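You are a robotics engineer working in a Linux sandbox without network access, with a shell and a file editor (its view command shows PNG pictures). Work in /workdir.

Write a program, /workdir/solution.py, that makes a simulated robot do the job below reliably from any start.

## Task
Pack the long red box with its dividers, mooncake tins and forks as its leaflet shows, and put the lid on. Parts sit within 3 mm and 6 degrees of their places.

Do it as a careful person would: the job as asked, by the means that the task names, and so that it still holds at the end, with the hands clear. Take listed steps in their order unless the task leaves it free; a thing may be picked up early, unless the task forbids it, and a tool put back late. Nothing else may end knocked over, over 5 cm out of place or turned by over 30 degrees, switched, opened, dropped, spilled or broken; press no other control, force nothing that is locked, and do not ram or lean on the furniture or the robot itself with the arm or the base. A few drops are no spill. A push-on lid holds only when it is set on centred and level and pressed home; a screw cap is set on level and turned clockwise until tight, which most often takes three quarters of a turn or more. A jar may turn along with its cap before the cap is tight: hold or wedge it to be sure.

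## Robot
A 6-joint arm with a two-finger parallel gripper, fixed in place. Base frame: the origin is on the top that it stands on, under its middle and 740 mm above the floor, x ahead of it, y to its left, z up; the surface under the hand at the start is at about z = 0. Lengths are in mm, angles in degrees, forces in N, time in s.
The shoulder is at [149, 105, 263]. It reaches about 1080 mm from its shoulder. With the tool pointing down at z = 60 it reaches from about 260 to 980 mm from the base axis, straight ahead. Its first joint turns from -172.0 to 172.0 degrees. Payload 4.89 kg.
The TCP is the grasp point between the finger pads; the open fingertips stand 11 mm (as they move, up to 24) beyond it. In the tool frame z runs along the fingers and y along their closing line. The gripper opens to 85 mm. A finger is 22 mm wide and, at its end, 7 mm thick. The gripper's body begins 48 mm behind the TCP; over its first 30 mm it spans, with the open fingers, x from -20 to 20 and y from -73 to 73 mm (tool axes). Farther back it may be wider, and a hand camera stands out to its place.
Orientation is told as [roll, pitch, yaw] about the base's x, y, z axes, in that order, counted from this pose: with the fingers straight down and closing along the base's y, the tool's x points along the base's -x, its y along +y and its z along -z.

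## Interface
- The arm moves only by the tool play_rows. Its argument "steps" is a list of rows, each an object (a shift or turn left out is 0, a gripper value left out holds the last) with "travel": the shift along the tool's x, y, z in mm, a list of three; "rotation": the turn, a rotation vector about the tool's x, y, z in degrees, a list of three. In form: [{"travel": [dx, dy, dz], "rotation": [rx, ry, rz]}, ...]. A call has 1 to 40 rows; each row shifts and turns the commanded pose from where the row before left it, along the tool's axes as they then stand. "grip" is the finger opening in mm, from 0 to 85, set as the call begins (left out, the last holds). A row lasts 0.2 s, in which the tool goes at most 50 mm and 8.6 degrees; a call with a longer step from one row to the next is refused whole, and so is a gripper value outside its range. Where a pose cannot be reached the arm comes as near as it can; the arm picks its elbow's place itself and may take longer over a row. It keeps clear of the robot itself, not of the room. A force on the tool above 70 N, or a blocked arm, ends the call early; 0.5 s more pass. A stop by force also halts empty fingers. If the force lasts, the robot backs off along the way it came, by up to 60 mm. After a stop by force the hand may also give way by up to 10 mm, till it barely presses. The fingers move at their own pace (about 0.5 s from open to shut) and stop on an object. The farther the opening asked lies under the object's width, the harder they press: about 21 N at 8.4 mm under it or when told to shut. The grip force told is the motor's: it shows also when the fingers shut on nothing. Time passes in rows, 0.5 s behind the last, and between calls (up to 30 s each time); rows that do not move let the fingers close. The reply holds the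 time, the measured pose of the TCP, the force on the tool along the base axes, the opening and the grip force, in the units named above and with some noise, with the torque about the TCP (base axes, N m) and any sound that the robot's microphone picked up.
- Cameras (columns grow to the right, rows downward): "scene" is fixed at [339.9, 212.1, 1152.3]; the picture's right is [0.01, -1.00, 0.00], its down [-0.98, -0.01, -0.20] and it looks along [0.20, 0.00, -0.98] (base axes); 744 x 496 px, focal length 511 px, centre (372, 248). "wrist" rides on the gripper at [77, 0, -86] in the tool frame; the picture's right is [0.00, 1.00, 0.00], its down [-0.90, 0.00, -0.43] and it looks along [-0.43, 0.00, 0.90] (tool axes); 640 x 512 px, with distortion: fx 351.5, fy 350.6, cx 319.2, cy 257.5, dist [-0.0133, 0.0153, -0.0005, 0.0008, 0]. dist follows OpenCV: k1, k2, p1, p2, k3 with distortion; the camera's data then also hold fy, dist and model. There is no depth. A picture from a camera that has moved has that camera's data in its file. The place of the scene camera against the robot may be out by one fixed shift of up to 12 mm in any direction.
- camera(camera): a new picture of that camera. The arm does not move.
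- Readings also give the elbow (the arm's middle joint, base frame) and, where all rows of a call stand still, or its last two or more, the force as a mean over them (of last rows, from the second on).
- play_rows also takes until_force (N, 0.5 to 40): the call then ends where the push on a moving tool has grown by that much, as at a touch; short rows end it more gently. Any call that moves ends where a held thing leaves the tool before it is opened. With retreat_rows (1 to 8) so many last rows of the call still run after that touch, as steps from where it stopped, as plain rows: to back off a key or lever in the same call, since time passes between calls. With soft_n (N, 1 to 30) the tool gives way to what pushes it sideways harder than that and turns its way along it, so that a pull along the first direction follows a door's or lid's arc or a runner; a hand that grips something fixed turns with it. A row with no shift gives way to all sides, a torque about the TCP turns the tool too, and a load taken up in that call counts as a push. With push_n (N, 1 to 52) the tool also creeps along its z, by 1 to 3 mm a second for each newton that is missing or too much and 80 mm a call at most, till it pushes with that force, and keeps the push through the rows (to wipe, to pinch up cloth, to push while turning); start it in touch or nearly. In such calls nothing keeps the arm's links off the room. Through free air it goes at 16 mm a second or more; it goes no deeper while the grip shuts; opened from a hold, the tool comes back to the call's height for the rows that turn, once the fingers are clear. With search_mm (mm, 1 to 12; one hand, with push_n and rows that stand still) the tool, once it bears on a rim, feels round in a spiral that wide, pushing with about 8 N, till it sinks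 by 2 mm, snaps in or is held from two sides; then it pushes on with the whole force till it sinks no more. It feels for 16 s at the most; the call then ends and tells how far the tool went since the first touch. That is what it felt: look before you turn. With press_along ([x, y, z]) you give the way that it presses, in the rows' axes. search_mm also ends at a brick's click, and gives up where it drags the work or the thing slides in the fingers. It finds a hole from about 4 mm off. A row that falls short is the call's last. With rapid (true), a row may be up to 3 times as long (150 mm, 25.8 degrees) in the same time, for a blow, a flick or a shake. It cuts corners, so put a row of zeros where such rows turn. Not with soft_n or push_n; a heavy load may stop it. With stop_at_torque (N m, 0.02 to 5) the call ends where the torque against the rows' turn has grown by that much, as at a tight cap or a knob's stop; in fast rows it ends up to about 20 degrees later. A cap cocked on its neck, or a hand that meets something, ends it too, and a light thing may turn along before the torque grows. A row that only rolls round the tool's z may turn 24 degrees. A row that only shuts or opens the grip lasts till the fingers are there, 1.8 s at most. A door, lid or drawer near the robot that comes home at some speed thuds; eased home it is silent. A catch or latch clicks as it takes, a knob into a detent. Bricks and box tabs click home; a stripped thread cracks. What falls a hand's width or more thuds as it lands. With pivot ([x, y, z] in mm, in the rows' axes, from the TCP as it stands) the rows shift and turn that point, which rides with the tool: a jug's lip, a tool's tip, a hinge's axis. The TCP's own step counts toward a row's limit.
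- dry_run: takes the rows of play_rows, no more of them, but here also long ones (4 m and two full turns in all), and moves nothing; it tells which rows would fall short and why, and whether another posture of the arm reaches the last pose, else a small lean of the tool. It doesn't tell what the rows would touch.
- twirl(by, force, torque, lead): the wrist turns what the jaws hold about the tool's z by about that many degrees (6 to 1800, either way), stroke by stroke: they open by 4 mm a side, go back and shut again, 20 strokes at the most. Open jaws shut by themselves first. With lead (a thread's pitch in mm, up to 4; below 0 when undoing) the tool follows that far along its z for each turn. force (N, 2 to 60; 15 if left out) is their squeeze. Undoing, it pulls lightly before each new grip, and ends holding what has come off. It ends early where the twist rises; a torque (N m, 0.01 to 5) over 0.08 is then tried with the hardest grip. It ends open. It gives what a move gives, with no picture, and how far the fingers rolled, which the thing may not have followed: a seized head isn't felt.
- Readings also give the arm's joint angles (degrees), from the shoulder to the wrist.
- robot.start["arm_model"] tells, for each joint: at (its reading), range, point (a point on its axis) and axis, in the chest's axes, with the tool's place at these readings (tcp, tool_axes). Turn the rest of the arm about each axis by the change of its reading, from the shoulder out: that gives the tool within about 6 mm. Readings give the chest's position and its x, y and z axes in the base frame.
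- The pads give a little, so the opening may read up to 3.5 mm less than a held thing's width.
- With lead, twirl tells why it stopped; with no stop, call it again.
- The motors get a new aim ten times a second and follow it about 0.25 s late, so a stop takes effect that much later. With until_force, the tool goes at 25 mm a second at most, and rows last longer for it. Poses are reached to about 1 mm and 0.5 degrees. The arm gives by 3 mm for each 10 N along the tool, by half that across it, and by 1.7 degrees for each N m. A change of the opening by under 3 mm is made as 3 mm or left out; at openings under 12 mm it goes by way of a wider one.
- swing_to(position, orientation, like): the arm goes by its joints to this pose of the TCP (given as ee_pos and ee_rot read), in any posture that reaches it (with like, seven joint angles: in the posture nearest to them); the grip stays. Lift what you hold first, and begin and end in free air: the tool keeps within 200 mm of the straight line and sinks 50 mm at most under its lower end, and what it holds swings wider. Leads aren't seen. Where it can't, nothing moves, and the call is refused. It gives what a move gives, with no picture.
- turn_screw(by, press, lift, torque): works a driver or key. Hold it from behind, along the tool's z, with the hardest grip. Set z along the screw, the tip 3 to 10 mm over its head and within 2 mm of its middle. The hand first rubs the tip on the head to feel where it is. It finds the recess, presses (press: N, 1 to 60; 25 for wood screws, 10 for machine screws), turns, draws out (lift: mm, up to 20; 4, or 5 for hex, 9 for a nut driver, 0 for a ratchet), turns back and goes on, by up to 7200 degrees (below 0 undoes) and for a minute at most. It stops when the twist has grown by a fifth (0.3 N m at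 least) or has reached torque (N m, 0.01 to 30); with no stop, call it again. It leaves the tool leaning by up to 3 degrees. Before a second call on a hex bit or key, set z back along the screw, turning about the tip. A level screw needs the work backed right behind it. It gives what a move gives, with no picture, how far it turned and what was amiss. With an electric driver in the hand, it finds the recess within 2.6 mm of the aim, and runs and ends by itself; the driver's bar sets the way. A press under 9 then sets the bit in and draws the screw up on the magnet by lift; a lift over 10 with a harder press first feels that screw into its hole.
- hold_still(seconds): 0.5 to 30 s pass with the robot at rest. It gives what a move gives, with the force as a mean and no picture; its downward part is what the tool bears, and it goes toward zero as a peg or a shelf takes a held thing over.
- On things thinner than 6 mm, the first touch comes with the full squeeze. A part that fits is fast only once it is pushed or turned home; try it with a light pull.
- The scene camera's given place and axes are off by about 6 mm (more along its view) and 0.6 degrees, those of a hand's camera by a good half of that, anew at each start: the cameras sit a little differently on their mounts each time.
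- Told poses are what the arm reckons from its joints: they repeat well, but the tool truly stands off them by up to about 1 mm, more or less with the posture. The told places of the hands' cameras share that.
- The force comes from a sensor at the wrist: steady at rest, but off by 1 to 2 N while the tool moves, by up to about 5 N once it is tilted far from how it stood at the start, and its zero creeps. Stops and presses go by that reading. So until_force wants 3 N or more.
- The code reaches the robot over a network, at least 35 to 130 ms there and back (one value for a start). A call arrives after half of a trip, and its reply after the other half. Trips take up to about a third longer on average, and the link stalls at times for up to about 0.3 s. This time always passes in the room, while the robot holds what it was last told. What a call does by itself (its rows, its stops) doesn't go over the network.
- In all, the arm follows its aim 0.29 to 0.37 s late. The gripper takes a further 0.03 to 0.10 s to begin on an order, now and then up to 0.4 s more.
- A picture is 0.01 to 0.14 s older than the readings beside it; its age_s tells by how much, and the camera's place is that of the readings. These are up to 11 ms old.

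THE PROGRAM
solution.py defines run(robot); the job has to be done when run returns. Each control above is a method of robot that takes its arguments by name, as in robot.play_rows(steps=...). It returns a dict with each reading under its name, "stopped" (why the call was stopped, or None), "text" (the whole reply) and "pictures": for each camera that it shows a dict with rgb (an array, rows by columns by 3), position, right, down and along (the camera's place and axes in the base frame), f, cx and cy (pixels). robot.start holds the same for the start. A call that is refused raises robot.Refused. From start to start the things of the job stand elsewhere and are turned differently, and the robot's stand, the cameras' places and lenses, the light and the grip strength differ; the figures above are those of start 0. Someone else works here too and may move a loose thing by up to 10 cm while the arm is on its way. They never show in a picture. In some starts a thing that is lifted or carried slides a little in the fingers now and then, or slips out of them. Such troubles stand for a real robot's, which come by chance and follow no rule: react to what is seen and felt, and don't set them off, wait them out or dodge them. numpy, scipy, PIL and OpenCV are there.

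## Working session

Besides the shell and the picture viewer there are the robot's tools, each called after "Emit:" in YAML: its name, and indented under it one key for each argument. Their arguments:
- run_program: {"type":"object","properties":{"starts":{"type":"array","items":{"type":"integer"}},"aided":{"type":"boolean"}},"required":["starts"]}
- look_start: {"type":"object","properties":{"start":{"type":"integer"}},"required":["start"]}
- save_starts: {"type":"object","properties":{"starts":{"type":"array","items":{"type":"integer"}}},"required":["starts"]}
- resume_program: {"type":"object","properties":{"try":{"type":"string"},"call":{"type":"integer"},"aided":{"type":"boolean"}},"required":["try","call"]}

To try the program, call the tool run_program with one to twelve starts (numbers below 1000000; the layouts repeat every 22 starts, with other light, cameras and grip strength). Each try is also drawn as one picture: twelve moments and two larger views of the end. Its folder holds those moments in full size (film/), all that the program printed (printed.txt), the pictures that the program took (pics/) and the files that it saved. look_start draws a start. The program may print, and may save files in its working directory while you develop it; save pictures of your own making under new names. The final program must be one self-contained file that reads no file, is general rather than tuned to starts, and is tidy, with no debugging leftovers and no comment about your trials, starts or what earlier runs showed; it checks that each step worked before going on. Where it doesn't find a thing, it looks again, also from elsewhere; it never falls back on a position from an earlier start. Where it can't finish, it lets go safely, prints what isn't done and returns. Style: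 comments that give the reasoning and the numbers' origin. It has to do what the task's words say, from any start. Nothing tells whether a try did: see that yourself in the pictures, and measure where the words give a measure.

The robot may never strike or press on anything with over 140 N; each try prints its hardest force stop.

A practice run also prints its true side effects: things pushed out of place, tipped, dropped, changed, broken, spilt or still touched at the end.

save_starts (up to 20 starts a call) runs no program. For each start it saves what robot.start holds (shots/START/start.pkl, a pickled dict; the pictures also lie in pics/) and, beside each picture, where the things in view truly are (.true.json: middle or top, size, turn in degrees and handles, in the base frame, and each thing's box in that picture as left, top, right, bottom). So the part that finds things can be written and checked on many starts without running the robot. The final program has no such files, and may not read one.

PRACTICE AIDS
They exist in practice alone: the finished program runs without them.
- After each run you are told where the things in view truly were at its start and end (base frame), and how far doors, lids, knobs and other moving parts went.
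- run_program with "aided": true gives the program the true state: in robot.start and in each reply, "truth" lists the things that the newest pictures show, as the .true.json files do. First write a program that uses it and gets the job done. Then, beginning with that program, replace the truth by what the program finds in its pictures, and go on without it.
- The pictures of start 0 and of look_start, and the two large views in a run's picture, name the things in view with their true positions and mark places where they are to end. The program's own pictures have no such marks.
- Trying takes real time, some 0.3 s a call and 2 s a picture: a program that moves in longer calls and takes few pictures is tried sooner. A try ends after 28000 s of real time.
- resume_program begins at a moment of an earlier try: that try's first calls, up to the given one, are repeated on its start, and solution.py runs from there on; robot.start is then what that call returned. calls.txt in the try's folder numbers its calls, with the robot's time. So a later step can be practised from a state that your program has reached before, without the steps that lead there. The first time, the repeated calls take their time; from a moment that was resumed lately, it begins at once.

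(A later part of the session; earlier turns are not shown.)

View /tmp/a.png

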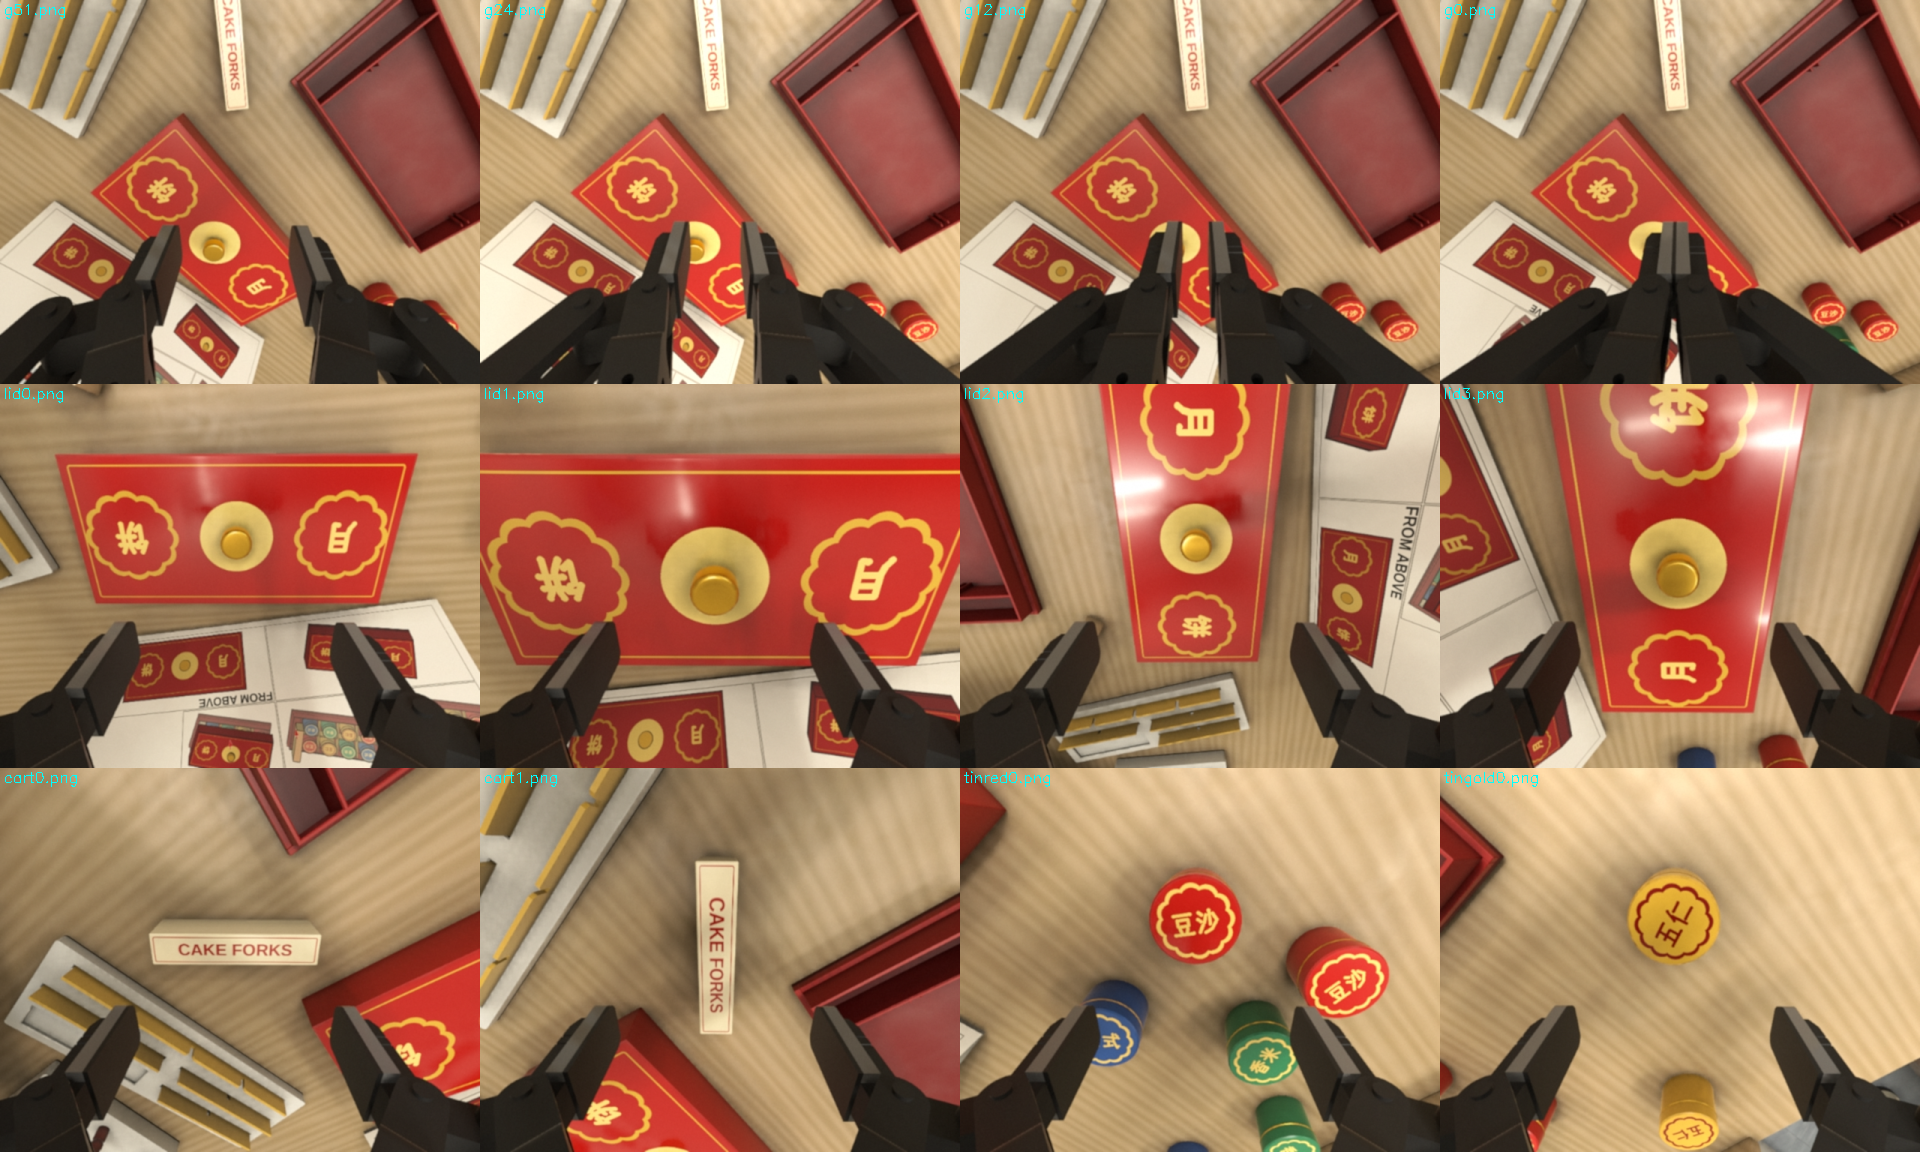

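```bash
cd /workdir/dev; cat > meas.py <<'EOF'
import numpy as np, cv2, pickle, itertools
from scipy.spatial.transform import Rotation as Rot
from scipy.optimize import least_squares
from scipy.ndimage import map_coordinates, gaussian_filter1d
def Rz(a): return Rot.from_euler('z',a,degrees=True).as_matrix()
def load(f,cam='wrist'): return pickle.load(open(f,'rb'))['pictures'][cam]
def cam(p,he):
    R=Rot.from_matrix(np.column_stack([p['right'],p['down'],p['along']])).as_matrix()
    return p['position']+R@he[:3], R@Rot.from_rotvec(he[3:6],degrees=True).as_matrix()
def proj(p,he,P):
    o,R=cam(p,he); c=(P-o)@R; x,y=c[...,0]/c[...,2],c[...,1]/c[...,2]
    k1,k2,p1,p2,k3=p.get('dist',[0]*5); r=x*x+y*y; s=1+k1*r+k2*r*r
    g=1+(he[6] if len(he)>6 else 0); dx,dy=(he[7],he[8]) if len(he)>8 else (0,0)
    return np.stack([g*p['f']*(x*s+2*p1*x*y+p2*(r+2*x*x))+p['cx']+dx,g*p.get('fy',p['f'])*(y*s+p1*(r+2*y*y)+2*p2*x*y)+p['cy']+dy],-1)
def ortho(p,he,c,yaw,z,w,h,res):
    u,v=np.meshgrid((np.arange(int(w/res))+.5)*res-w/2,h/2-(np.arange(int(h/res))+.5)*res)
    P=np.stack([u,v,0*u],-1)@Rz(yaw).T+[c[0],c[1],z]
    q=proj(p,he,P).astype(np.float32)
    return cv2.remap(p['rgb'],q[...,0],q[...,1],cv2.INTER_CUBIC)
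def hits(o,P,lo,hi):
    d=P-o; t1=(lo-o)/d; t2=(hi-o)/d
    return np.minimum(t1,t2).max(1)<np.maximum(t1,t2).min(1)
def sil(blocks,o,step=4):
    out=[]
    for b,(lo,hi) in enumerate(blocks):
        for ax in range(3):
            i,j=[k for k in range(3) if k!=ax]
            for si,sj in itertools.product((0,1),repeat=2):
                fi=o[i]>hi[i] if si else o[i]<lo[i]; fj=o[j]>hi[j] if sj else o[j]<lo[j]
                if fi==fj: continue
                n=int((hi[ax]-lo[ax]-4)/step)+1
                W=np.zeros((n,3)); W[:,ax]=(np.linspace(lo[ax]+3,hi[ax]-3,n)-lo[ax])/(hi[ax]-lo[ax]); W[:,i]=si; W[:,j]=sj
                P=lo+W*(hi-lo); ok=np.ones(n,bool)
                for b2,(l2,h2) in enumerate(blocks):
                    if b2!=b: ok&=~hits(o,P,l2-.7,h2+.7)
                for w in W[ok]: out.append((b,ax,*w))
    return np.array(out)
def measure(p,he,P,T,Cn,rng,feat):
    q=proj(p,he,P); t=proj(p,he,P+T)-q; t/=np.linalg.norm(t,axis=1)[:,None]; n=t[:,::-1]*[1,-1]
    n*=np.sign(((q-proj(p,he,Cn))*n).sum(1))[:,None]
    s=np.arange(-rng-3,rng+3.01,.25); img=p['rgb'].astype(float)
    f=img@feat
    pr=np.mean([map_coordinates(f,(q[:,None]+n[:,None]*s[:,None]+k*t[:,None])[...,::-1].transpose(2,0,1),order=1,mode='nearest') for k in (-2,-1,0,1,2)],0)
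    g=gaussian_filter1d(pr,3,axis=1,order=1)[:,12:-12]*4; s=s[12:-12]
    k=np.clip(g.argmax(1),1,len(s)-2); r=np.arange(len(k))
    a,b,c=g[r,k-1],g[r,k],g[r,k+1]
    off=s[k]+.25*np.clip(.5*(a-c)/(a-2*b+c-1e-9),-1,1)
    ok=(b>7)&(q[:,0]>8)&(q[:,0]<632)&(q[:,1]>8)&(q[:,1]<504)&~((q[:,1]>305)&(abs(q[:,0]-315)>115))&(abs(off)<rng-.3)
    return q+n*off[:,None],n,ok
def bundle(pics,x0,model,free,feat,sig,show=True):
    x=np.array(x0,float)
    for rng in (14,8,4,2.5,2.5):
        obs=[]
        def pts(x,S):
            bl,c,yaw=model(x); lo=np.array([b[0] for b in bl])[S[:,0].astype(int)]; hi=np.array([b[1] for b in bl])[S[:,0].astype(int)]
            M=Rz(yaw); return (lo+S[:,2:]*(hi-lo))@M.T+c, np.eye(3)[S[:,1].astype(int)]@M.T, (lo+np.where(np.eye(3)[S[:,1].astype(int)]>0,S[:,2:],.5)*(hi-lo))@M.T+c
        for p in pics:
            bl,c,yaw=model(x); o=(cam(p,x[:9])[0]-c)@Rz(yaw); S=sil(bl,o)
            P,T,C=pts(x,S); q,n,ok=measure(p,x[:9],P,T,C,rng,np.array(feat))
            obs.append((p,S[ok],q[ok],n[ok]))
        def res(y,sep=False):
            z=x.copy(); z[free]=y
            r=[((proj(p,z[:9],pts(z,S)[0])-q)*n).sum(1) for p,S,q,n in obs]
            return r if sep else np.concatenate(r+[(z-x0)[free]/np.array(sig)[free]*.3])
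        s=least_squares(res,x[free],loss='soft_l1' if rng>3 else 'cauchy',f_scale=.4); x[free]=s.x
    if show: print('n,median,mad',[(len(r),round(np.median(r),2),round(np.median(abs(r)),2)) for r in res(s.x,True)])
    return x
A=np.array
EOF
cat > m1.py <<'EOF'
from meas import *
np.set_printoptions(precision=3,suppress=True,linewidth=200)
pics=[load(f'../runs/004_start0/box{i}.pkl') for i in range(8)]
def model(x):
    return [(A([-x[12],-x[13],0]),A([x[12],x[13],x[14]])),(A([-x[15],-x[16],x[14]]),A([x[15],x[16],x[17]]))],A([x[9],x[10],0]),x[11]
x0=[0]*9+[455,213,-139,151,72.5,8,147,68.5,34]
sig=[4]*3+[.5]*3+[.02,3,3]+[9]*9
for free in ([0,1,2,3,4,5,9,10,11,12,13,14,15,16],[0,1,2,3,4,5,9,10,11,12,13,14,15,16,17],list(range(17))):
    x=bundle(pics,x0,model,free,[0,1,0],sig); print(x)
EOF
python3 m1.py
```

```text
n,median,mad [(99, np.float64(0.27), np.float64(0.27)), (78, np.float64(-0.05), np.float64(0.21)), (67, np.float64(0.0), np.float64(0.14)), (225, np.float64(0.09), np.float64(0.16)), (94, np.float64(0.01), np.float64(0.18)), (61, np.float64(-0.17), np.float64(0.18)), (68, np.float64(-0.02), np.float64(0.16)), (79, np.float64(-0.09), np.float64(0.13))]
[   1.988    1.124    4.893    0.194    0.077   -0.207    0.       0.       0.     454.836  211.931 -139.496  150.962   72.312   11.382  145.928   67.045   34.   ]
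n,median,mad [(99, np.float64(0.26), np.float64(0.26)), (78, np.float64(-0.06), np.float64(0.2)), (67, np.float64(0.0), np.float64(0.13)), (227, np.float64(0.09), np.float64(0.16)), (97, np.float64(0.0), np.float64(0.19)), (62, np.float64(-0.17), np.float64(0.18)), (68, np.float64(-0.03), np.float64(0.16)), (79, np.float64(-0.09), np.float64(0.13))]
[   1.974    2.231    2.559    0.19     0.079   -0.202    0.       0.       0.     454.835  211.929 -139.498  150.975   72.28    13.862  145.934   67.042   36.593]
n,median,mad [(39, np.float64(0.2), np.float64(0.2)), (79, np.float64(-0.0), np.float64(0.2)), (68, np.float64(0.08), np.float64(0.12)), (228, np.float64(-0.02), np.float64(0.11)), (60, np.float64(0.11), np.float64(0.16)), (63, np.float64(-0.08), np.float64(0.18)), (69, np.float64(0.01), np.float64(0.13)), (80, np.float64(-0.07), np.float64(0.11))]
[   1.956    1.189    4.906    0.301    0.102   -0.205   -0.003    0.084   -0.865  454.848  211.929 -139.501  150.976   72.408   12.2    146.298   67.28    34.   ]
```

```bash
cd /workdir/dev; cat > m2.py <<'EOF'
from meas import *
np.set_printoptions(precision=2,suppress=True,linewidth=200)
he=A([1.988,1.124,4.893,.194,.077,-.207]); c=A([454.836,211.931,0]); yaw=-139.496
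pics=[load(f'../runs/004_start0/box{i}.pkl') for i in range(8)]
def edges(p,a,b,z,w=3,c=c,yaw=yaw,ch=(1,1,0),thr=2.0):
    a,b=A(a,float),A(b,float); L=np.linalg.norm(b-a); d=(b-a)/L; s=np.arange(0,L,.05)
    pr=0
    for k in np.linspace(-w,w,13):
        P=a+s[:,None]*d+k*A([-d[1],d[0]]); P=np.column_stack([P,np.full(len(s),z)])@Rz(yaw).T+c
        q=proj(p,he,P); pr=pr+map_coordinates(p['rgb'].astype(float)@A(ch),q.T[::-1],order=3)/13
    g=gaussian_filter1d(pr,3,order=1)*20
    k=[i for i in range(1,len(s)-1) if abs(g[i])>abs(g[i-1]) and abs(g[i])>=abs(g[i+1]) and abs(g[i])>thr*4]
    ax=np.argmax(abs(d))
    return 'cam',((cam(p,he)[0]-c)@Rz(yaw)).round(0),[(round(float((a+s[i]*d)[ax]),2),int(g[i])) for i in k]
if __name__=='__main__':
  print('-x end');  print(edges(pics[1],(-155,30),(-130,30),34)); print(edges(pics[4],(-155,-30),(-130,-30),34)); print(edges(pics[6],(-155,30),(-130,30),34))
  print('+x end');  print(edges(pics[7],(155,30),(100,30),34)); print(edges(pics[5],(155,30),(100,30),34)); print(edges(pics[2],(155,30),(100,30),34))
  print('y sides'); print(edges(pics[4],(-110,50),(-110,80),34)); print(edges(pics[4],(-110,-50),(-110,-80),34));print(edges(pics[1],(-110,50),(-110,80),34)); print(edges(pics[1],(-110,-50),(-110,-80),34))
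  print('ribs');    print(edges(pics[1],(-139,-10),(-139,10),29,1)); print(edges(pics[1],(-150,4.5),(-130,4.5),29,.3)); print(edges(pics[7],(108,-10),(108,10),29,1)); print(edges(pics[7],(120,4.5),(100,4.5),29,.3))
  print('floor');  print(edges(pics[1],(-110,50),(-110,80),3)); print(edges(pics[1],(-110,-50),(-110,-80),3)); print(edges(pics[6],(-150,30),(-120,30),3)); print(edges(pics[2],(120,30),(100,30),3))
  print('ribtop side'); print(edges(pics[4],(-139,-20),(-139,20),29,1));print(edges(pics[6],(-150,4.5),(-125,4.5),29,.3))
  pd=[load(f'../runs/004_start0/div{i}.pkl') for i in range(4)]
  ims=[ortho(p,he,(300,-155),-36,31,330,130,.25) for p in pd[1:]]
  cv2.imwrite('/tmp/a.png',np.vstack(ims)[:,:,::-1])
EOF
python3 m2.py | sed 's/array//g'
```

```text
-x end
('cam', ([-135.,    0.,  142.]), [(-153.55, -12), (-150.5, -20), (-149.15, -47), (-148.2, -118), (-147.25, -11), (-146.55, 121), (-144.25, -107), (-143.4, -54), (-142.3, -11), (-141.7, 12)])
('cam', ([-127.,  -75.,  142.]), [(-154.2, -13), (-152.7, -9), (-151.85, -8), (-150.1, -11), (-146.95, -30), (-146.2, 19), (-144.2, -48), (-143.4, -43), (-140.0, 9), (-137.95, 8), (-136.2, 8)])
('cam', ([-48.,  -3., 143.]), [(-146.0, -112), (-144.3, -37), (-142.9, -48)])
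+x end
('cam', ([133.,  -2., 143.]), [(153.8, 525), (150.9, -8), (150.1, -10), (149.05, -13), (147.9, -86), (147.35, 33), (146.5, 38), (145.85, 14), (144.25, -84), (143.35, -47), (142.45, -15), (141.35, -60), (140.15, 33), (139.1, 23), (138.0, 11), (118.3, -54), (116.9, 13), (114.7, 59), (113.75, 74), (112.25, -78)])
('cam', ([123., -74., 143.]), [(146.1, -58), (143.25, -51), (139.4, -20), (137.45, 13), (136.8, 13), (116.1, 20), (113.7, 35), (111.65, -41)])
('cam', ([ 45.,   2., 143.]), [(145.9, -59), (144.1, -28), (142.55, -74), (123.3, 18), (121.2, 12), (113.65, 49), (110.85, -52)])
y sides
('cam', ([-127.,  -75.,  142.]), [(63.15, 58), (66.85, 88)])
('cam', ([-127.,  -75.,  142.]), [(-59.5, -9), (-60.9, -10), (-62.15, -10), (-62.75, -11), (-63.3, -14), (-65.2, 130), (-67.25, -76), (-68.65, -90), (-69.25, 139), (-70.35, 13), (-71.6, 13), (-72.55, -64), (-73.2, 67), (-75.7, 9), (-77.95, 17), (-79.05, 14), (-79.65, 15)])
('cam', ([-135.,    0.,  142.]), [(51.4, -17), (64.05, 100), (65.4, 32), (66.35, -8), (67.2, 97), (70.95, 11), (71.75, 13), (72.8, 12)])
('cam', ([-135.,    0.,  142.]), [(-50.3, -12), (-51.15, -17), (-63.85, 101), (-65.15, 120), (-66.25, -14), (-67.05, 106), (-68.3, 9), (-69.2, 11), (-70.05, 10)])
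ribs
('cam', ([-135.,    0.,  142.]), [(-4.9, 75), (-3.6, -117), (-2.2, -11), (-1.45, -19), (-0.45, 13), (0.2, 13), (1.3, 11), (3.55, 84), (5.0, -102), (6.4, 9), (6.9, 11)])
('cam', ([-135.,    0.,  142.]), [(-149.75, -32), (-148.85, -111), (-147.9, -22), (-146.95, 129), (-145.65, -11), (-144.7, -111), (-143.9, -74), (-143.25, 56), (-142.35, 30), (-141.6, 23), (-140.7, 14), (-138.65, -108), (-137.85, 10), (-137.25, 13), (-136.75, 13), (-130.65, -10)])
('cam', ([133.,  -2., 143.]), [(-4.75, 29), (-3.6, -79), (-1.85, 55), (1.85, -40), (3.7, 76), (4.85, -51), (5.55, 13)])
('cam', ([133.,  -2., 143.]), [(117.65, -53), (116.35, 9), (113.95, 52), (112.9, 65), (111.3, -46), (109.45, 9), (108.85, 14), (108.0, 21), (106.6, -20), (104.35, 12)])
floor
('cam', ([-135.,    0.,  142.]), [(66.05, -23)])
('cam', ([-135.,    0.,  142.]), [(-54.95, -9), (-56.3, -8), (-58.1, -9), (-59.0, -10), (-59.8, -9), (-60.45, -11), (-62.0, -14), (-63.7, -15), (-64.6, -11), (-65.8, -23)])
('cam', ([-48.,  -3., 143.]), [(-129.85, 15), (-128.55, 8)])
('cam', ([ 45.,   2., 143.]), [(112.95, -9)])
ribtop side
('cam', ([-127.,  -75.,  142.]), [(-16.75, -43), (-7.25, 10), (-5.9, 10), (-4.6, 57), (-2.85, -76), (-1.25, 10), (0.85, 16), (1.9, 9), (3.7, 23), (5.65, -33)])
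('cam', ([-48.,  -3., 143.]), [(-149.75, -39), (-148.75, -55), (-147.15, -37), (-144.35, 32), (-143.1, 15), (-139.4, -59), (-133.4, -10), (-132.05, -14), (-128.8, -8), (-127.9, -11)])
```

View /tmp/a.png

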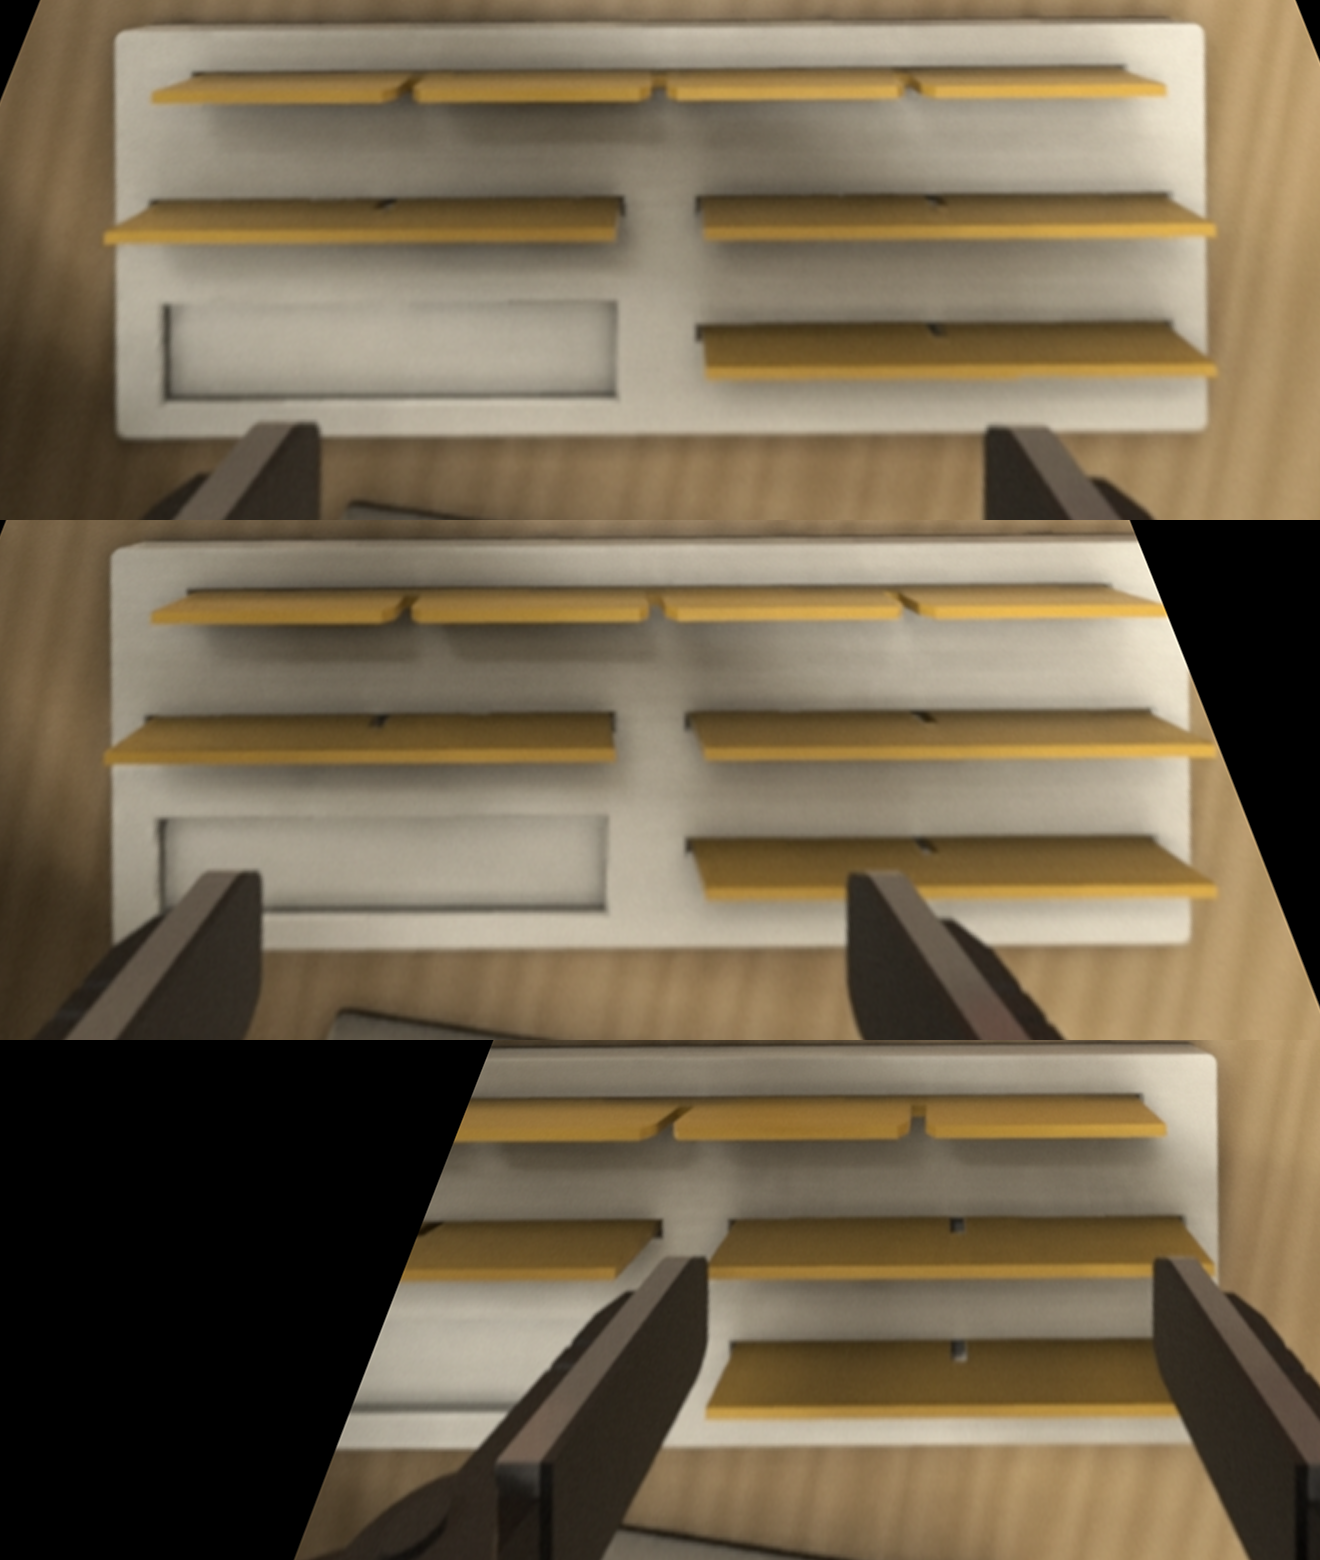

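```bash
cd /workdir/dev; cat > m3.py <<'EOF'
from meas import *
import json
he=np.zeros(6)
ims=[]
for i in (0,1,3,6,12,17,22,23):
    p=load(f'../shots/{i}/start.pkl','scene')
    im=ortho(p,he,(0,0),0,100,800,800,2)[:,:,::-1].copy()
    for k in range(0,400,50): cv2.line(im,(k,0),(k,400),(0,255,0) if k==200 else (90,90,90),1); cv2.line(im,(0,k),(400,k),(0,255,0) if k==200 else (90,90,90),1)
    ims.append(im)
cv2.imwrite('/tmp/a.png',np.vstack([np.hstack(ims[:4]),np.hstack(ims[4:])]))
# leaflet crops
ims=[]
for i in range(22):
    p=load(f'../shots/{i}/start.pkl','scene'); T=json.load(open(f'../shots/{i}/pics/000_scene.true.json'))['things']
    lid=[t for t in T if 'lid' in t['name']][0]; L=[t for t in T if 'leaflet' in t['name']]
    M=Rz(lid['yaw']); 
    if L: print(i,((A(L[0]['centre'])-lid['centre'])@M).round(),L[0]['yaw']-lid['yaw'])
    c=A(L[0]['centre']) if L else A([*(A(lid['centre'])+M@[20,215,0])[:2],133]); M=Rz(L[0]['yaw']) if L else M
    u,v=np.meshgrid(np.linspace(-250,250,460),np.linspace(120,-90,190))
    P=np.stack([u,v*.5-15,v*.866],-1)@M.T+c; q=proj(p,he,P).astype(np.float32)
    im=cv2.remap(p['rgb'],q[...,0],q[...,1],cv2.INTER_CUBIC)[:,:,::-1].copy(); cv2.putText(im,str(i),(3,20),0,.7,(255,0,0),2); ims.append(im)
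ims+=[ims[0]*0]*2
cv2.imwrite('/tmp/b.png',np.vstack([np.hstack(ims[k:k+4]) for k in range(0,24,4)]))
EOF
python3 m3.py
```

```text
0 [-48. 214. 101.] 9.0
1 [ 43. 212. 101.] 2.0
2 [-76. 248. 101.] 0.0
7 [ 47. 219. 101.] 1.0
8 [ 52. 209. 101.] 6.0
16 [ 70. 228. 101.] -3.0
17 [ 67. 212. 101.] 3.0
19 [-24. 237. 101.] -357.0
```

View /tmp/a.png

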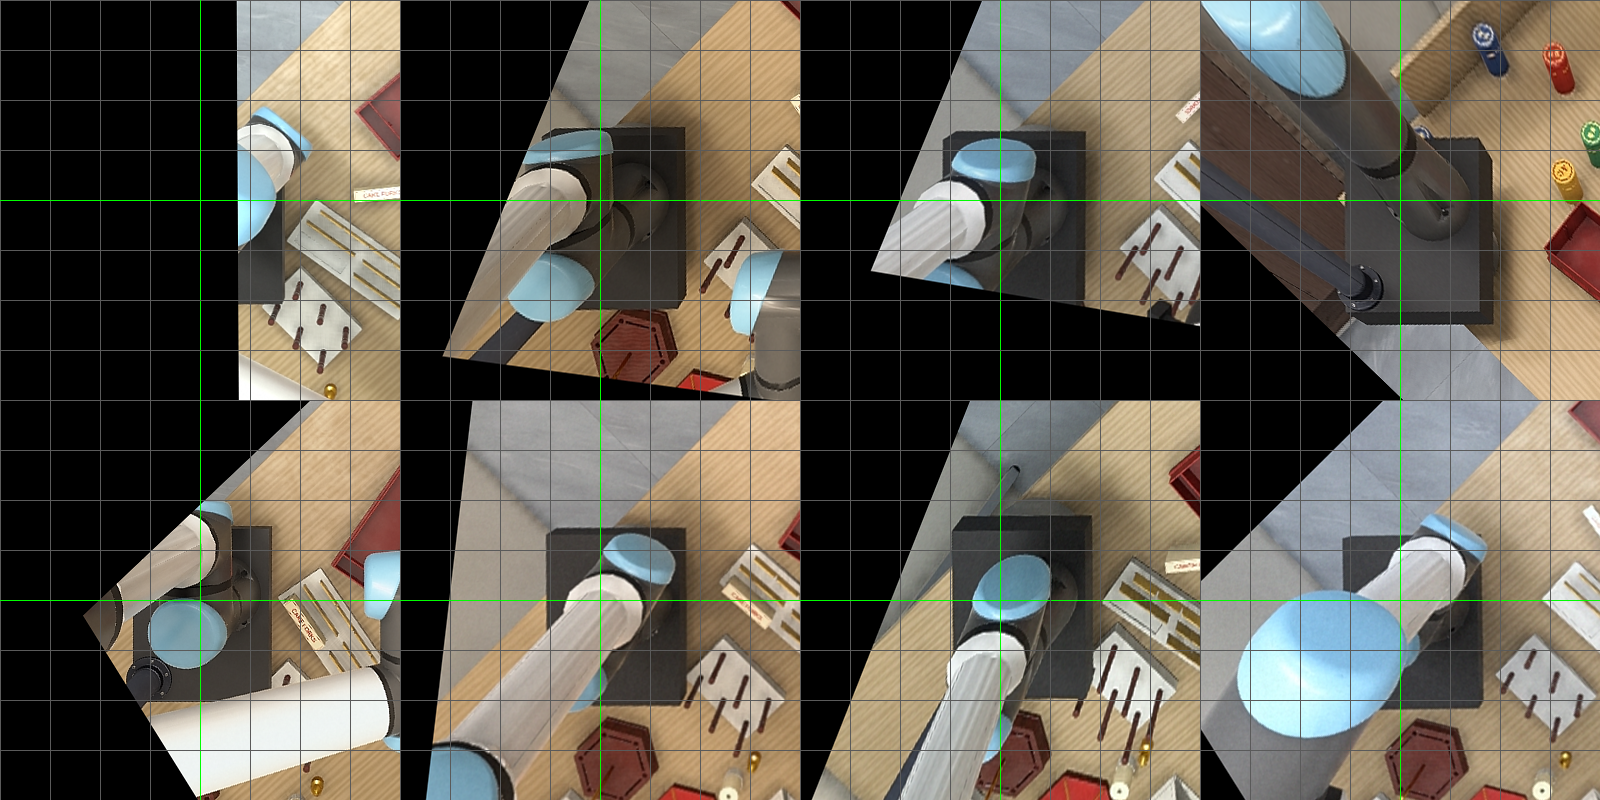

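View /tmp/b.png

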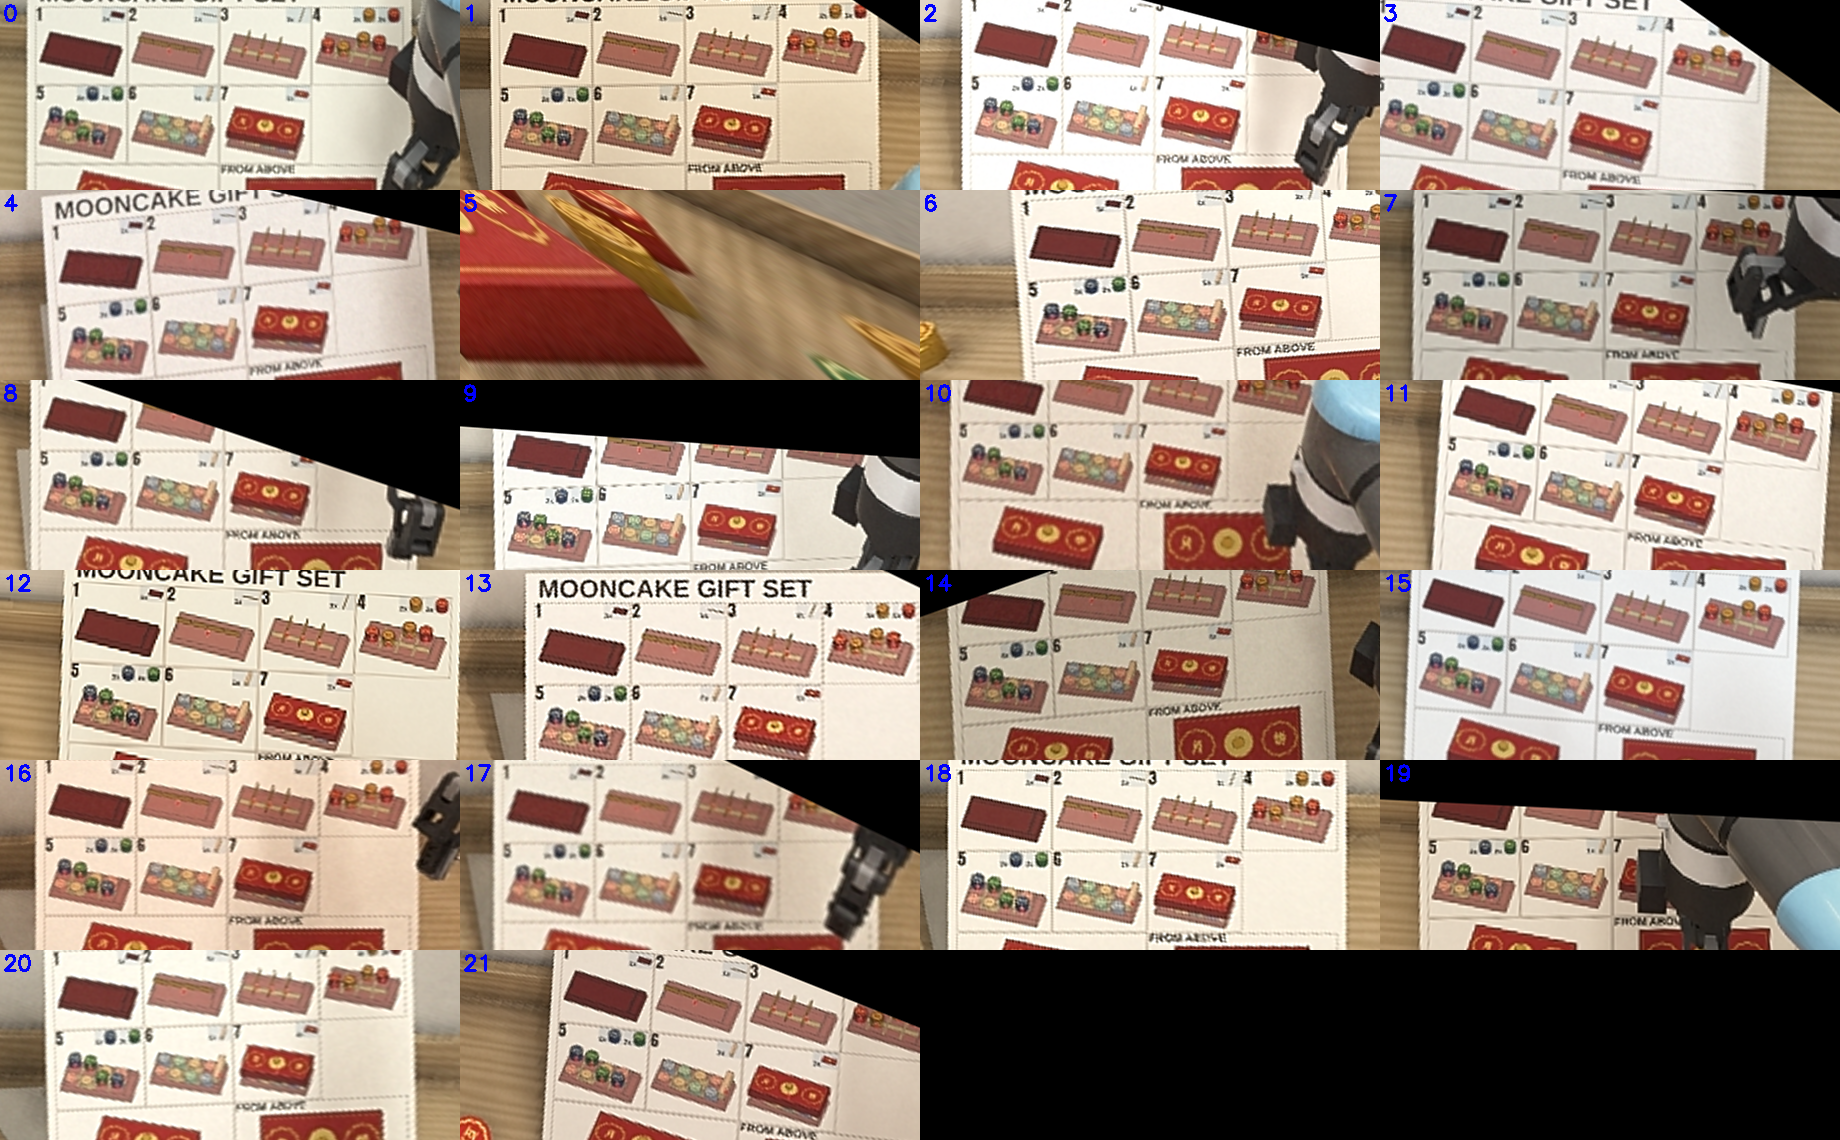

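```bash
cd /workdir/dev; cat > base1.py <<'EOF'
import numpy as np, cv2, pickle
from scipy.spatial.transform import Rotation as Rot
np.set_printoptions(precision=2,suppress=True,linewidth=200)
DOWN=np.diag([-1.,1.,-1.])
def R_of(rpy): return Rot.from_euler('xyz',rpy,degrees=True).as_matrix()@DOWN
def Rz(a): return Rot.from_euler('z',a,degrees=True).as_matrix()
def Ry(a): return Rot.from_euler('y',a,degrees=True).as_matrix()
def wrap(a): return (a+180)%360-180
A=np.array
class Arm:
    def __init__(s,robot):
        s.r=robot; s.last=robot.start; s.sync(); s.k=0
    def sync(s): s.p=A(s.last['ee_pos'],float); s.R=R_of(s.last['ee_rot'])
    def yaw(s): return np.degrees(np.arctan2(-s.R[0,1],s.R[1,1]))
    def go(s,p,yaw=None,step=40,ang=8,still=2,tag='',**kw):
        p=A(p,float); y0=s.yaw(); yaw=y0 if yaw is None else yaw
        q7=s.last['joint angles'][6]
        d=wrap(yaw-y0); daz=np.degrees(np.arctan2(p[1],p[0]-60)-np.arctan2(s.p[1],s.p[0]-60))
        if abs(q7-d+daz)>172: d-=360*np.sign(d)
        n=max(1,int(np.ceil(max(np.linalg.norm(p-s.p)/step,abs(d)/ang))))
        rows=[];Rk=s.R
        for k in range(n):
            R1=R_of([0,0,y0+d*(k+1)/n])
            rows.append(dict(travel=(Rk.T@(p-s.p)/n).tolist(),rotation=Rot.from_matrix(Rk.T@R1).as_rotvec(degrees=True).tolist())); Rk=R1
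        rows+=[{}]*still
        for i in range(0,len(rows),40): s.last=s.r.play_rows(steps=rows[i:i+40],**kw)
        s.p=p; s.R=Rk; L=s.last
        extra={k:v for k,v in L.items() if k not in ('text','time_s','ee_pos','ee_rot','wrist_force','torque','opening','grip_force','joint angles','elbow','chest position','chest axes','truth','pictures',"joints allow a turn about the tool's z of") and v}
        print(tag,L['time_s'],p,'err',A(L['ee_pos'])-p,A(L['ee_rot'])-[0,0,wrap(yaw)],'F',L['wrist_force'],'T',L['torque'],'o',L['opening'],L['grip_force'],extra or '')
        if L['stopped'] or kw.get('until_force') or np.linalg.norm(s.p-L['ee_pos'])>5: s.p=A(L['ee_pos'],float)
        return L
    def grip(s,g): return s.go(s.p,still=3,grip=g,tag='grip')
    def shot(s,name,cam='wrist'):
        r=s.r.camera(camera=cam); r['reading']=s.last
        pickle.dump(r,open(name+'.pkl','wb')); cv2.imwrite(name+'.png',r['pictures'][cam]['rgb'][:,:,::-1])
        return r
def at(t,x,y,z): return A([*t['centre'][:2],0])+Rz(t['yaw'])@[x,y,z]
EOF
cat > ex3.py <<'EOF'
def run(robot):
    a=Arm(robot); T={}
    for t in robot.start['truth']: T.setdefault(t['name'],[]).append(t)
    B=T['long red box'][0]
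    up=lambda z: a.go([*a.p[:2],z])
    # fingertip heights on the bare table
    for g in (85,52,24,8):
        a.go([350,450,60],0,grip=g); a.go([350,450,0],step=3,until_force=4,still=0,tag=f'table{g}'); a.go(a.p,tag='rest'); up(60)
    up(150)
    D=T['long gold divider'][0]
    a.go(at(D,17,0,150),D['yaw'],grip=20); a.go(at(D,17,0,75)); a.shot('ld0'); a.go(at(D,17,0,39),step=10,until_force=6); a.grip(0); a.shot('ld1'); up(110); a.shot('ld2'); a.shot('ld2s','scene')
    a.go(at(B,-16+17,0,110),B['yaw']); a.go(at(B,-16+17,0,75)); a.shot('ld3')
    a.go(at(B,-16+17,0,30),step=2,until_force=6,still=0,tag='INSERT'); a.go(a.p); a.shot('ld4'); a.grip(16); up(110); r=a.shot('ld5'); print(r['truth'])
    for k,D in enumerate(T['short gold divider']):
        a.go(at(D,17,0,110),D['yaw'],grip=20); a.go(at(D,17,0,39),step=10,until_force=6); a.grip(0); up(110); a.shot(f'sd{k}a')
        x=-16+63.5*(k-1)
        a.go(at(B,x,17,110),B['yaw']+90); a.go(at(B,x,17,75)); a.shot(f'sd{k}b')
        a.go(at(B,x,17,30),step=2,until_force=6,still=0,tag='INSERT'); a.go(a.p); a.shot(f'sd{k}c'); a.grip(16); up(110); r=a.shot(f'sd{k}d')
    print(r['truth'])
    cells={'red':[(-1.5,-1),(1.5,1)],'gold':[(-.5,-1),(.5,1)],'green':[(.5,-1),(-.5,1)],'blue':[(1.5,-1),(-1.5,1)]}
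    n=0
    for col in cells:
        for t,(i,j) in zip(T[col+' mooncake tin'],cells[col]):
            if np.hypot(t['centre'][0]-60,t['centre'][1])>900: continue
            n+=1
            dy=wrap(B['yaw']-t['yaw']); 
            ys=[B['yaw']+45+90*k for k in range(4)]; y=min(ys,key=lambda y:max(abs(wrap(y-30)),abs(wrap(y-dy-30))))
            up(130); a.go(at(t,0,0,130),y-dy,grip=66); a.shot(f't{n}a'); a.go(at(t,0,0,52),step=10,until_force=6); a.grip(0); up(130); a.shot(f't{n}b')
            a.go(at(B,-16+63.6*i,32.5*j,130),y); a.go(at(B,-16+63.6*i,32.5*j,100)); a.shot(f't{n}c'); a.go(at(B,-16+63.6*i,32.5*j,45),step=3,until_force=5,still=0,tag='TIN'); a.go(a.p); a.grip(58); up(130); a.shot(f't{n}d')
    C=T['fork carton'][0]
    a.go(at(C,0,0,130),C['yaw']+90,grip=45); a.shot('c0'); a.go(at(C,0,0,52),step=10,until_force=6); a.grip(0); up(130); a.shot('c1')
    a.go(at(B,128.8,0,130),B['yaw']+90); a.go(at(B,128.8,0,100)); a.shot('c2'); a.go(at(B,128.8,0,45),step=3,until_force=5,still=0,tag='CARTON'); a.go(a.p); a.grip(32); up(200)
    a.go(at(B,0,0,200),B['yaw']+90); r=a.shot('full'); print(r['truth'])
    L=T['long red lid'][0]
    a.go(at(L,0,0,200),L['yaw']+90,grip=50); a.shot('l0'); a.go(at(L,0,0,70),step=10,until_force=6); a.grip(0); a.shot('l1'); up(150); a.shot('l2'); a.shot('l2s','scene')
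    a.go(at(B,0,0,150),B['yaw']+90); a.go(at(B,0,0,125)); a.shot('l3'); a.go(at(B,0,0,60),step=3,until_force=12,still=0,tag='LID'); a.go(a.p); a.shot('l4'); a.grip(50); up(200); r=a.shot('l5'); print(r['truth'])
    a.go([450,300,650],0,grip=20); a.shot('s0','scene'); a.go([450,300,650],90); a.shot('s1','scene')
EOF
cat base1.py ex3.py > ../solution.py
```

```text
(no output)
```

Emit:
run_program:
  starts: [1]
  aided: true

```text
start 1: the program ran to its end; ended at 333 s after 188 calls; force stops 0; side effects: moon forks broken; picture: runs/006_start1/film.png
truly, at the start (base frame, mm): long red box middle [483.0, 330.0, 17.0], turned -45.0 degrees; long gold divider middle [441.0, -54.0, 18.0], turned -43.0 degrees; short gold divider middle [362.0, -28.0, 18.0], turned -43.0 degrees; short gold divider middle [472.0, -131.0, 18.0], turned -43.0 degrees; short gold divider middle [448.0, -156.0, 18.0], turned -43.0 degrees; fork carton middle [403.0, 126.0, 19.0], turned -146.0 degrees; red mooncake tin middle [789.0, 286.0, 21.0], turned 142.0 degrees; red mooncake tin middle [726.0, 358.0, 21.0], turned -27.0 degrees; gold mooncake tin middle [922.0, 472.0, 21.0], turned 49.0 degrees; gold mooncake tin middle [809.0, 189.0, 21.0], turned 115.0 degrees; green mooncake tin middle [977.0, 132.0, 21.0], turned 136.0 degrees; green mooncake tin middle [1035.0, 284.0, 21.0], turned -74.0 degrees; blue mooncake tin middle [635.0, 448.0, 21.0], turned 77.0 degrees; blue mooncake tin middle [787.0, 451.0, 21.0], turned 30.0 degrees; long red lid middle [669.0, 43.0, 32.0], turned -134.0 degrees; gift set leaflet middle [792.0, -135.0, 133.0], turned -132.0 degrees
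truly, at the end (base frame, mm): long red box middle [484.0, 331.0, 17.0], turned -45.0 degrees; gold mooncake tin middle [922.0, 472.0, 21.0], turned 49.0 degrees; green mooncake tin middle [977.0, 132.0, 21.0], turned 136.0 degrees; green mooncake tin middle [1035.0, 284.0, 21.0], turned -74.0 degrees; long red lid middle [484.0, 329.0, 49.0], turned -45.0 degrees
-0.01, -0.07] o 50.4 0.0 {'mean force': [-0.52, -0.27, 0.22]}
[{'name': 'long red box', 'centre': [484.0, 331.0, 17.0], 'size': [302.0, 145.0, 34.0], 'yaw': -45.0, 'tilt': 0, 'foot_top_z': [0.0, 34.0]}, {'name': 'long gold divider', 'centre': [473.0, 342.0, 19.0], 'size': [254.0, 3.0, 26.0], 'yaw': -45.0, 'tilt': 0, 'foot_top_z': [6.0, 32.0]}, {'name': 'short gold divider', 'centre': [427.0, 389.0, 19.0], 'size': [128.0, 3.0, 26.0], 'yaw': 45.0, 'tilt': 8, 'foot_top_z': [6.0, 32.0]}, {'name': 'short gold divider', 'centre': [473.0, 342.0, 19.0], 'size': [128.0, 3.0, 26.0], 'yaw': 45.0, 'tilt': 0, 'foot_top_z': [6.0, 32.0]}, {'name': 'short gold divider', 'centre': [519.0, 297.0, 33.0], 'size': [128.0, 3.0, 26.0], 'yaw': 46.0, 'tilt': 13, 'foot_top_z': [6.0, 60.0]}, {'name': 'fork carton', 'centre': [576.0, 240.0, 25.0], 'size': [24.0, 122.0, 38.0], 'yaw': -46.0, 'tilt': 0, 'foot_top_z': [6.0, 44.0]}, {'name': 'red mooncake tin', 'centre': [382.0, 388.0, 27.0], 'size': [51.0, 51.0, 42.0], 'yaw': -45.0, 'tilt': 0, 'foot_top_z': [6.0, 48.0]}, {'name': 'red mooncake tin', 'centre': [563.0, 298.0, 27.0], 'size': [51.0, 51.0, 42.0], 'yaw': -45.0, 'tilt': 0, 'foot_top_z': [6.0, 48.0]}, {'name': 'gold mooncake tin', 'centre': [922.0, 472.0, 21.0], 'size': [51.0, 51.0, 42.0], 'yaw': 49.0, 'tilt': 0, 'foot_top_z': [0.0, 42.0]}, {'name': 'gold mooncake tin', 'centre': [518.0, 342.0, 27.0], 'size': [51.0, 51.0, 42.0],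 'yaw': -45.0, 'tilt': 0, 'foot_top_z': [6.0, 48.0]}, {'name': 'green mooncake tin', 'centre': [977.0, 132.0, 21.0], 'size': [51.0, 51.0, 42.0], 'yaw': 136.0, 'tilt': 0, 'foot_top_z': [0.0, 42.0]}, {'name': 'green mooncake tin', 'centre': [1035.0, 284.0, 21.0], 'size': [51.0, 51.0, 42.0], 'yaw': -74.0, 'tilt': 0, 'foot_top_z': [0.0, 42.0]}, {'name': 'blue mooncake tin', 'centre': [516.0, 251.0, 27.0], 'size': [51.0, 51.0, 42.0], 'yaw': -45.0, 'tilt': 0, 'foot_top_z': [6.0, 48.0]}, {'name': 'blue mooncake tin', 'centre': [428.0, 434.0, 27.0], 'size': [51.0, 51.0, 42.0], 'yaw': -45.0, 'tilt': 0, 'foot_top_z': [6.0, 48.0]}, {'name': 'long red lid', 'centre': [484.0, 329.0, 49.0], 'size': [302.0, 145.0, 64.0], 'yaw': -45.0, 'tilt': 4, 'foot_top_z': [12.0, 85.0]}]
 329.4 [450. 300. 650.] err [0.1 0.8 0.7] [ 0.   0.2 -0.2] F [-0.2, -0.2, -0.1] T [0.02, -0.03, -0.05] o 20.4 0.1 {'mean force': [-0.72, -0.57, 0.7]}
 333.1 [450. 300. 650.] err [0.3 0.9 0.3] [ 0.1  0.2 -0.3] F [-0.5, 0.3, -0.5] T [-0.04, -0.09, -0.03] o 20.4 0.1 {'mean force': [-0.52, 0.17, -0.47]}
```

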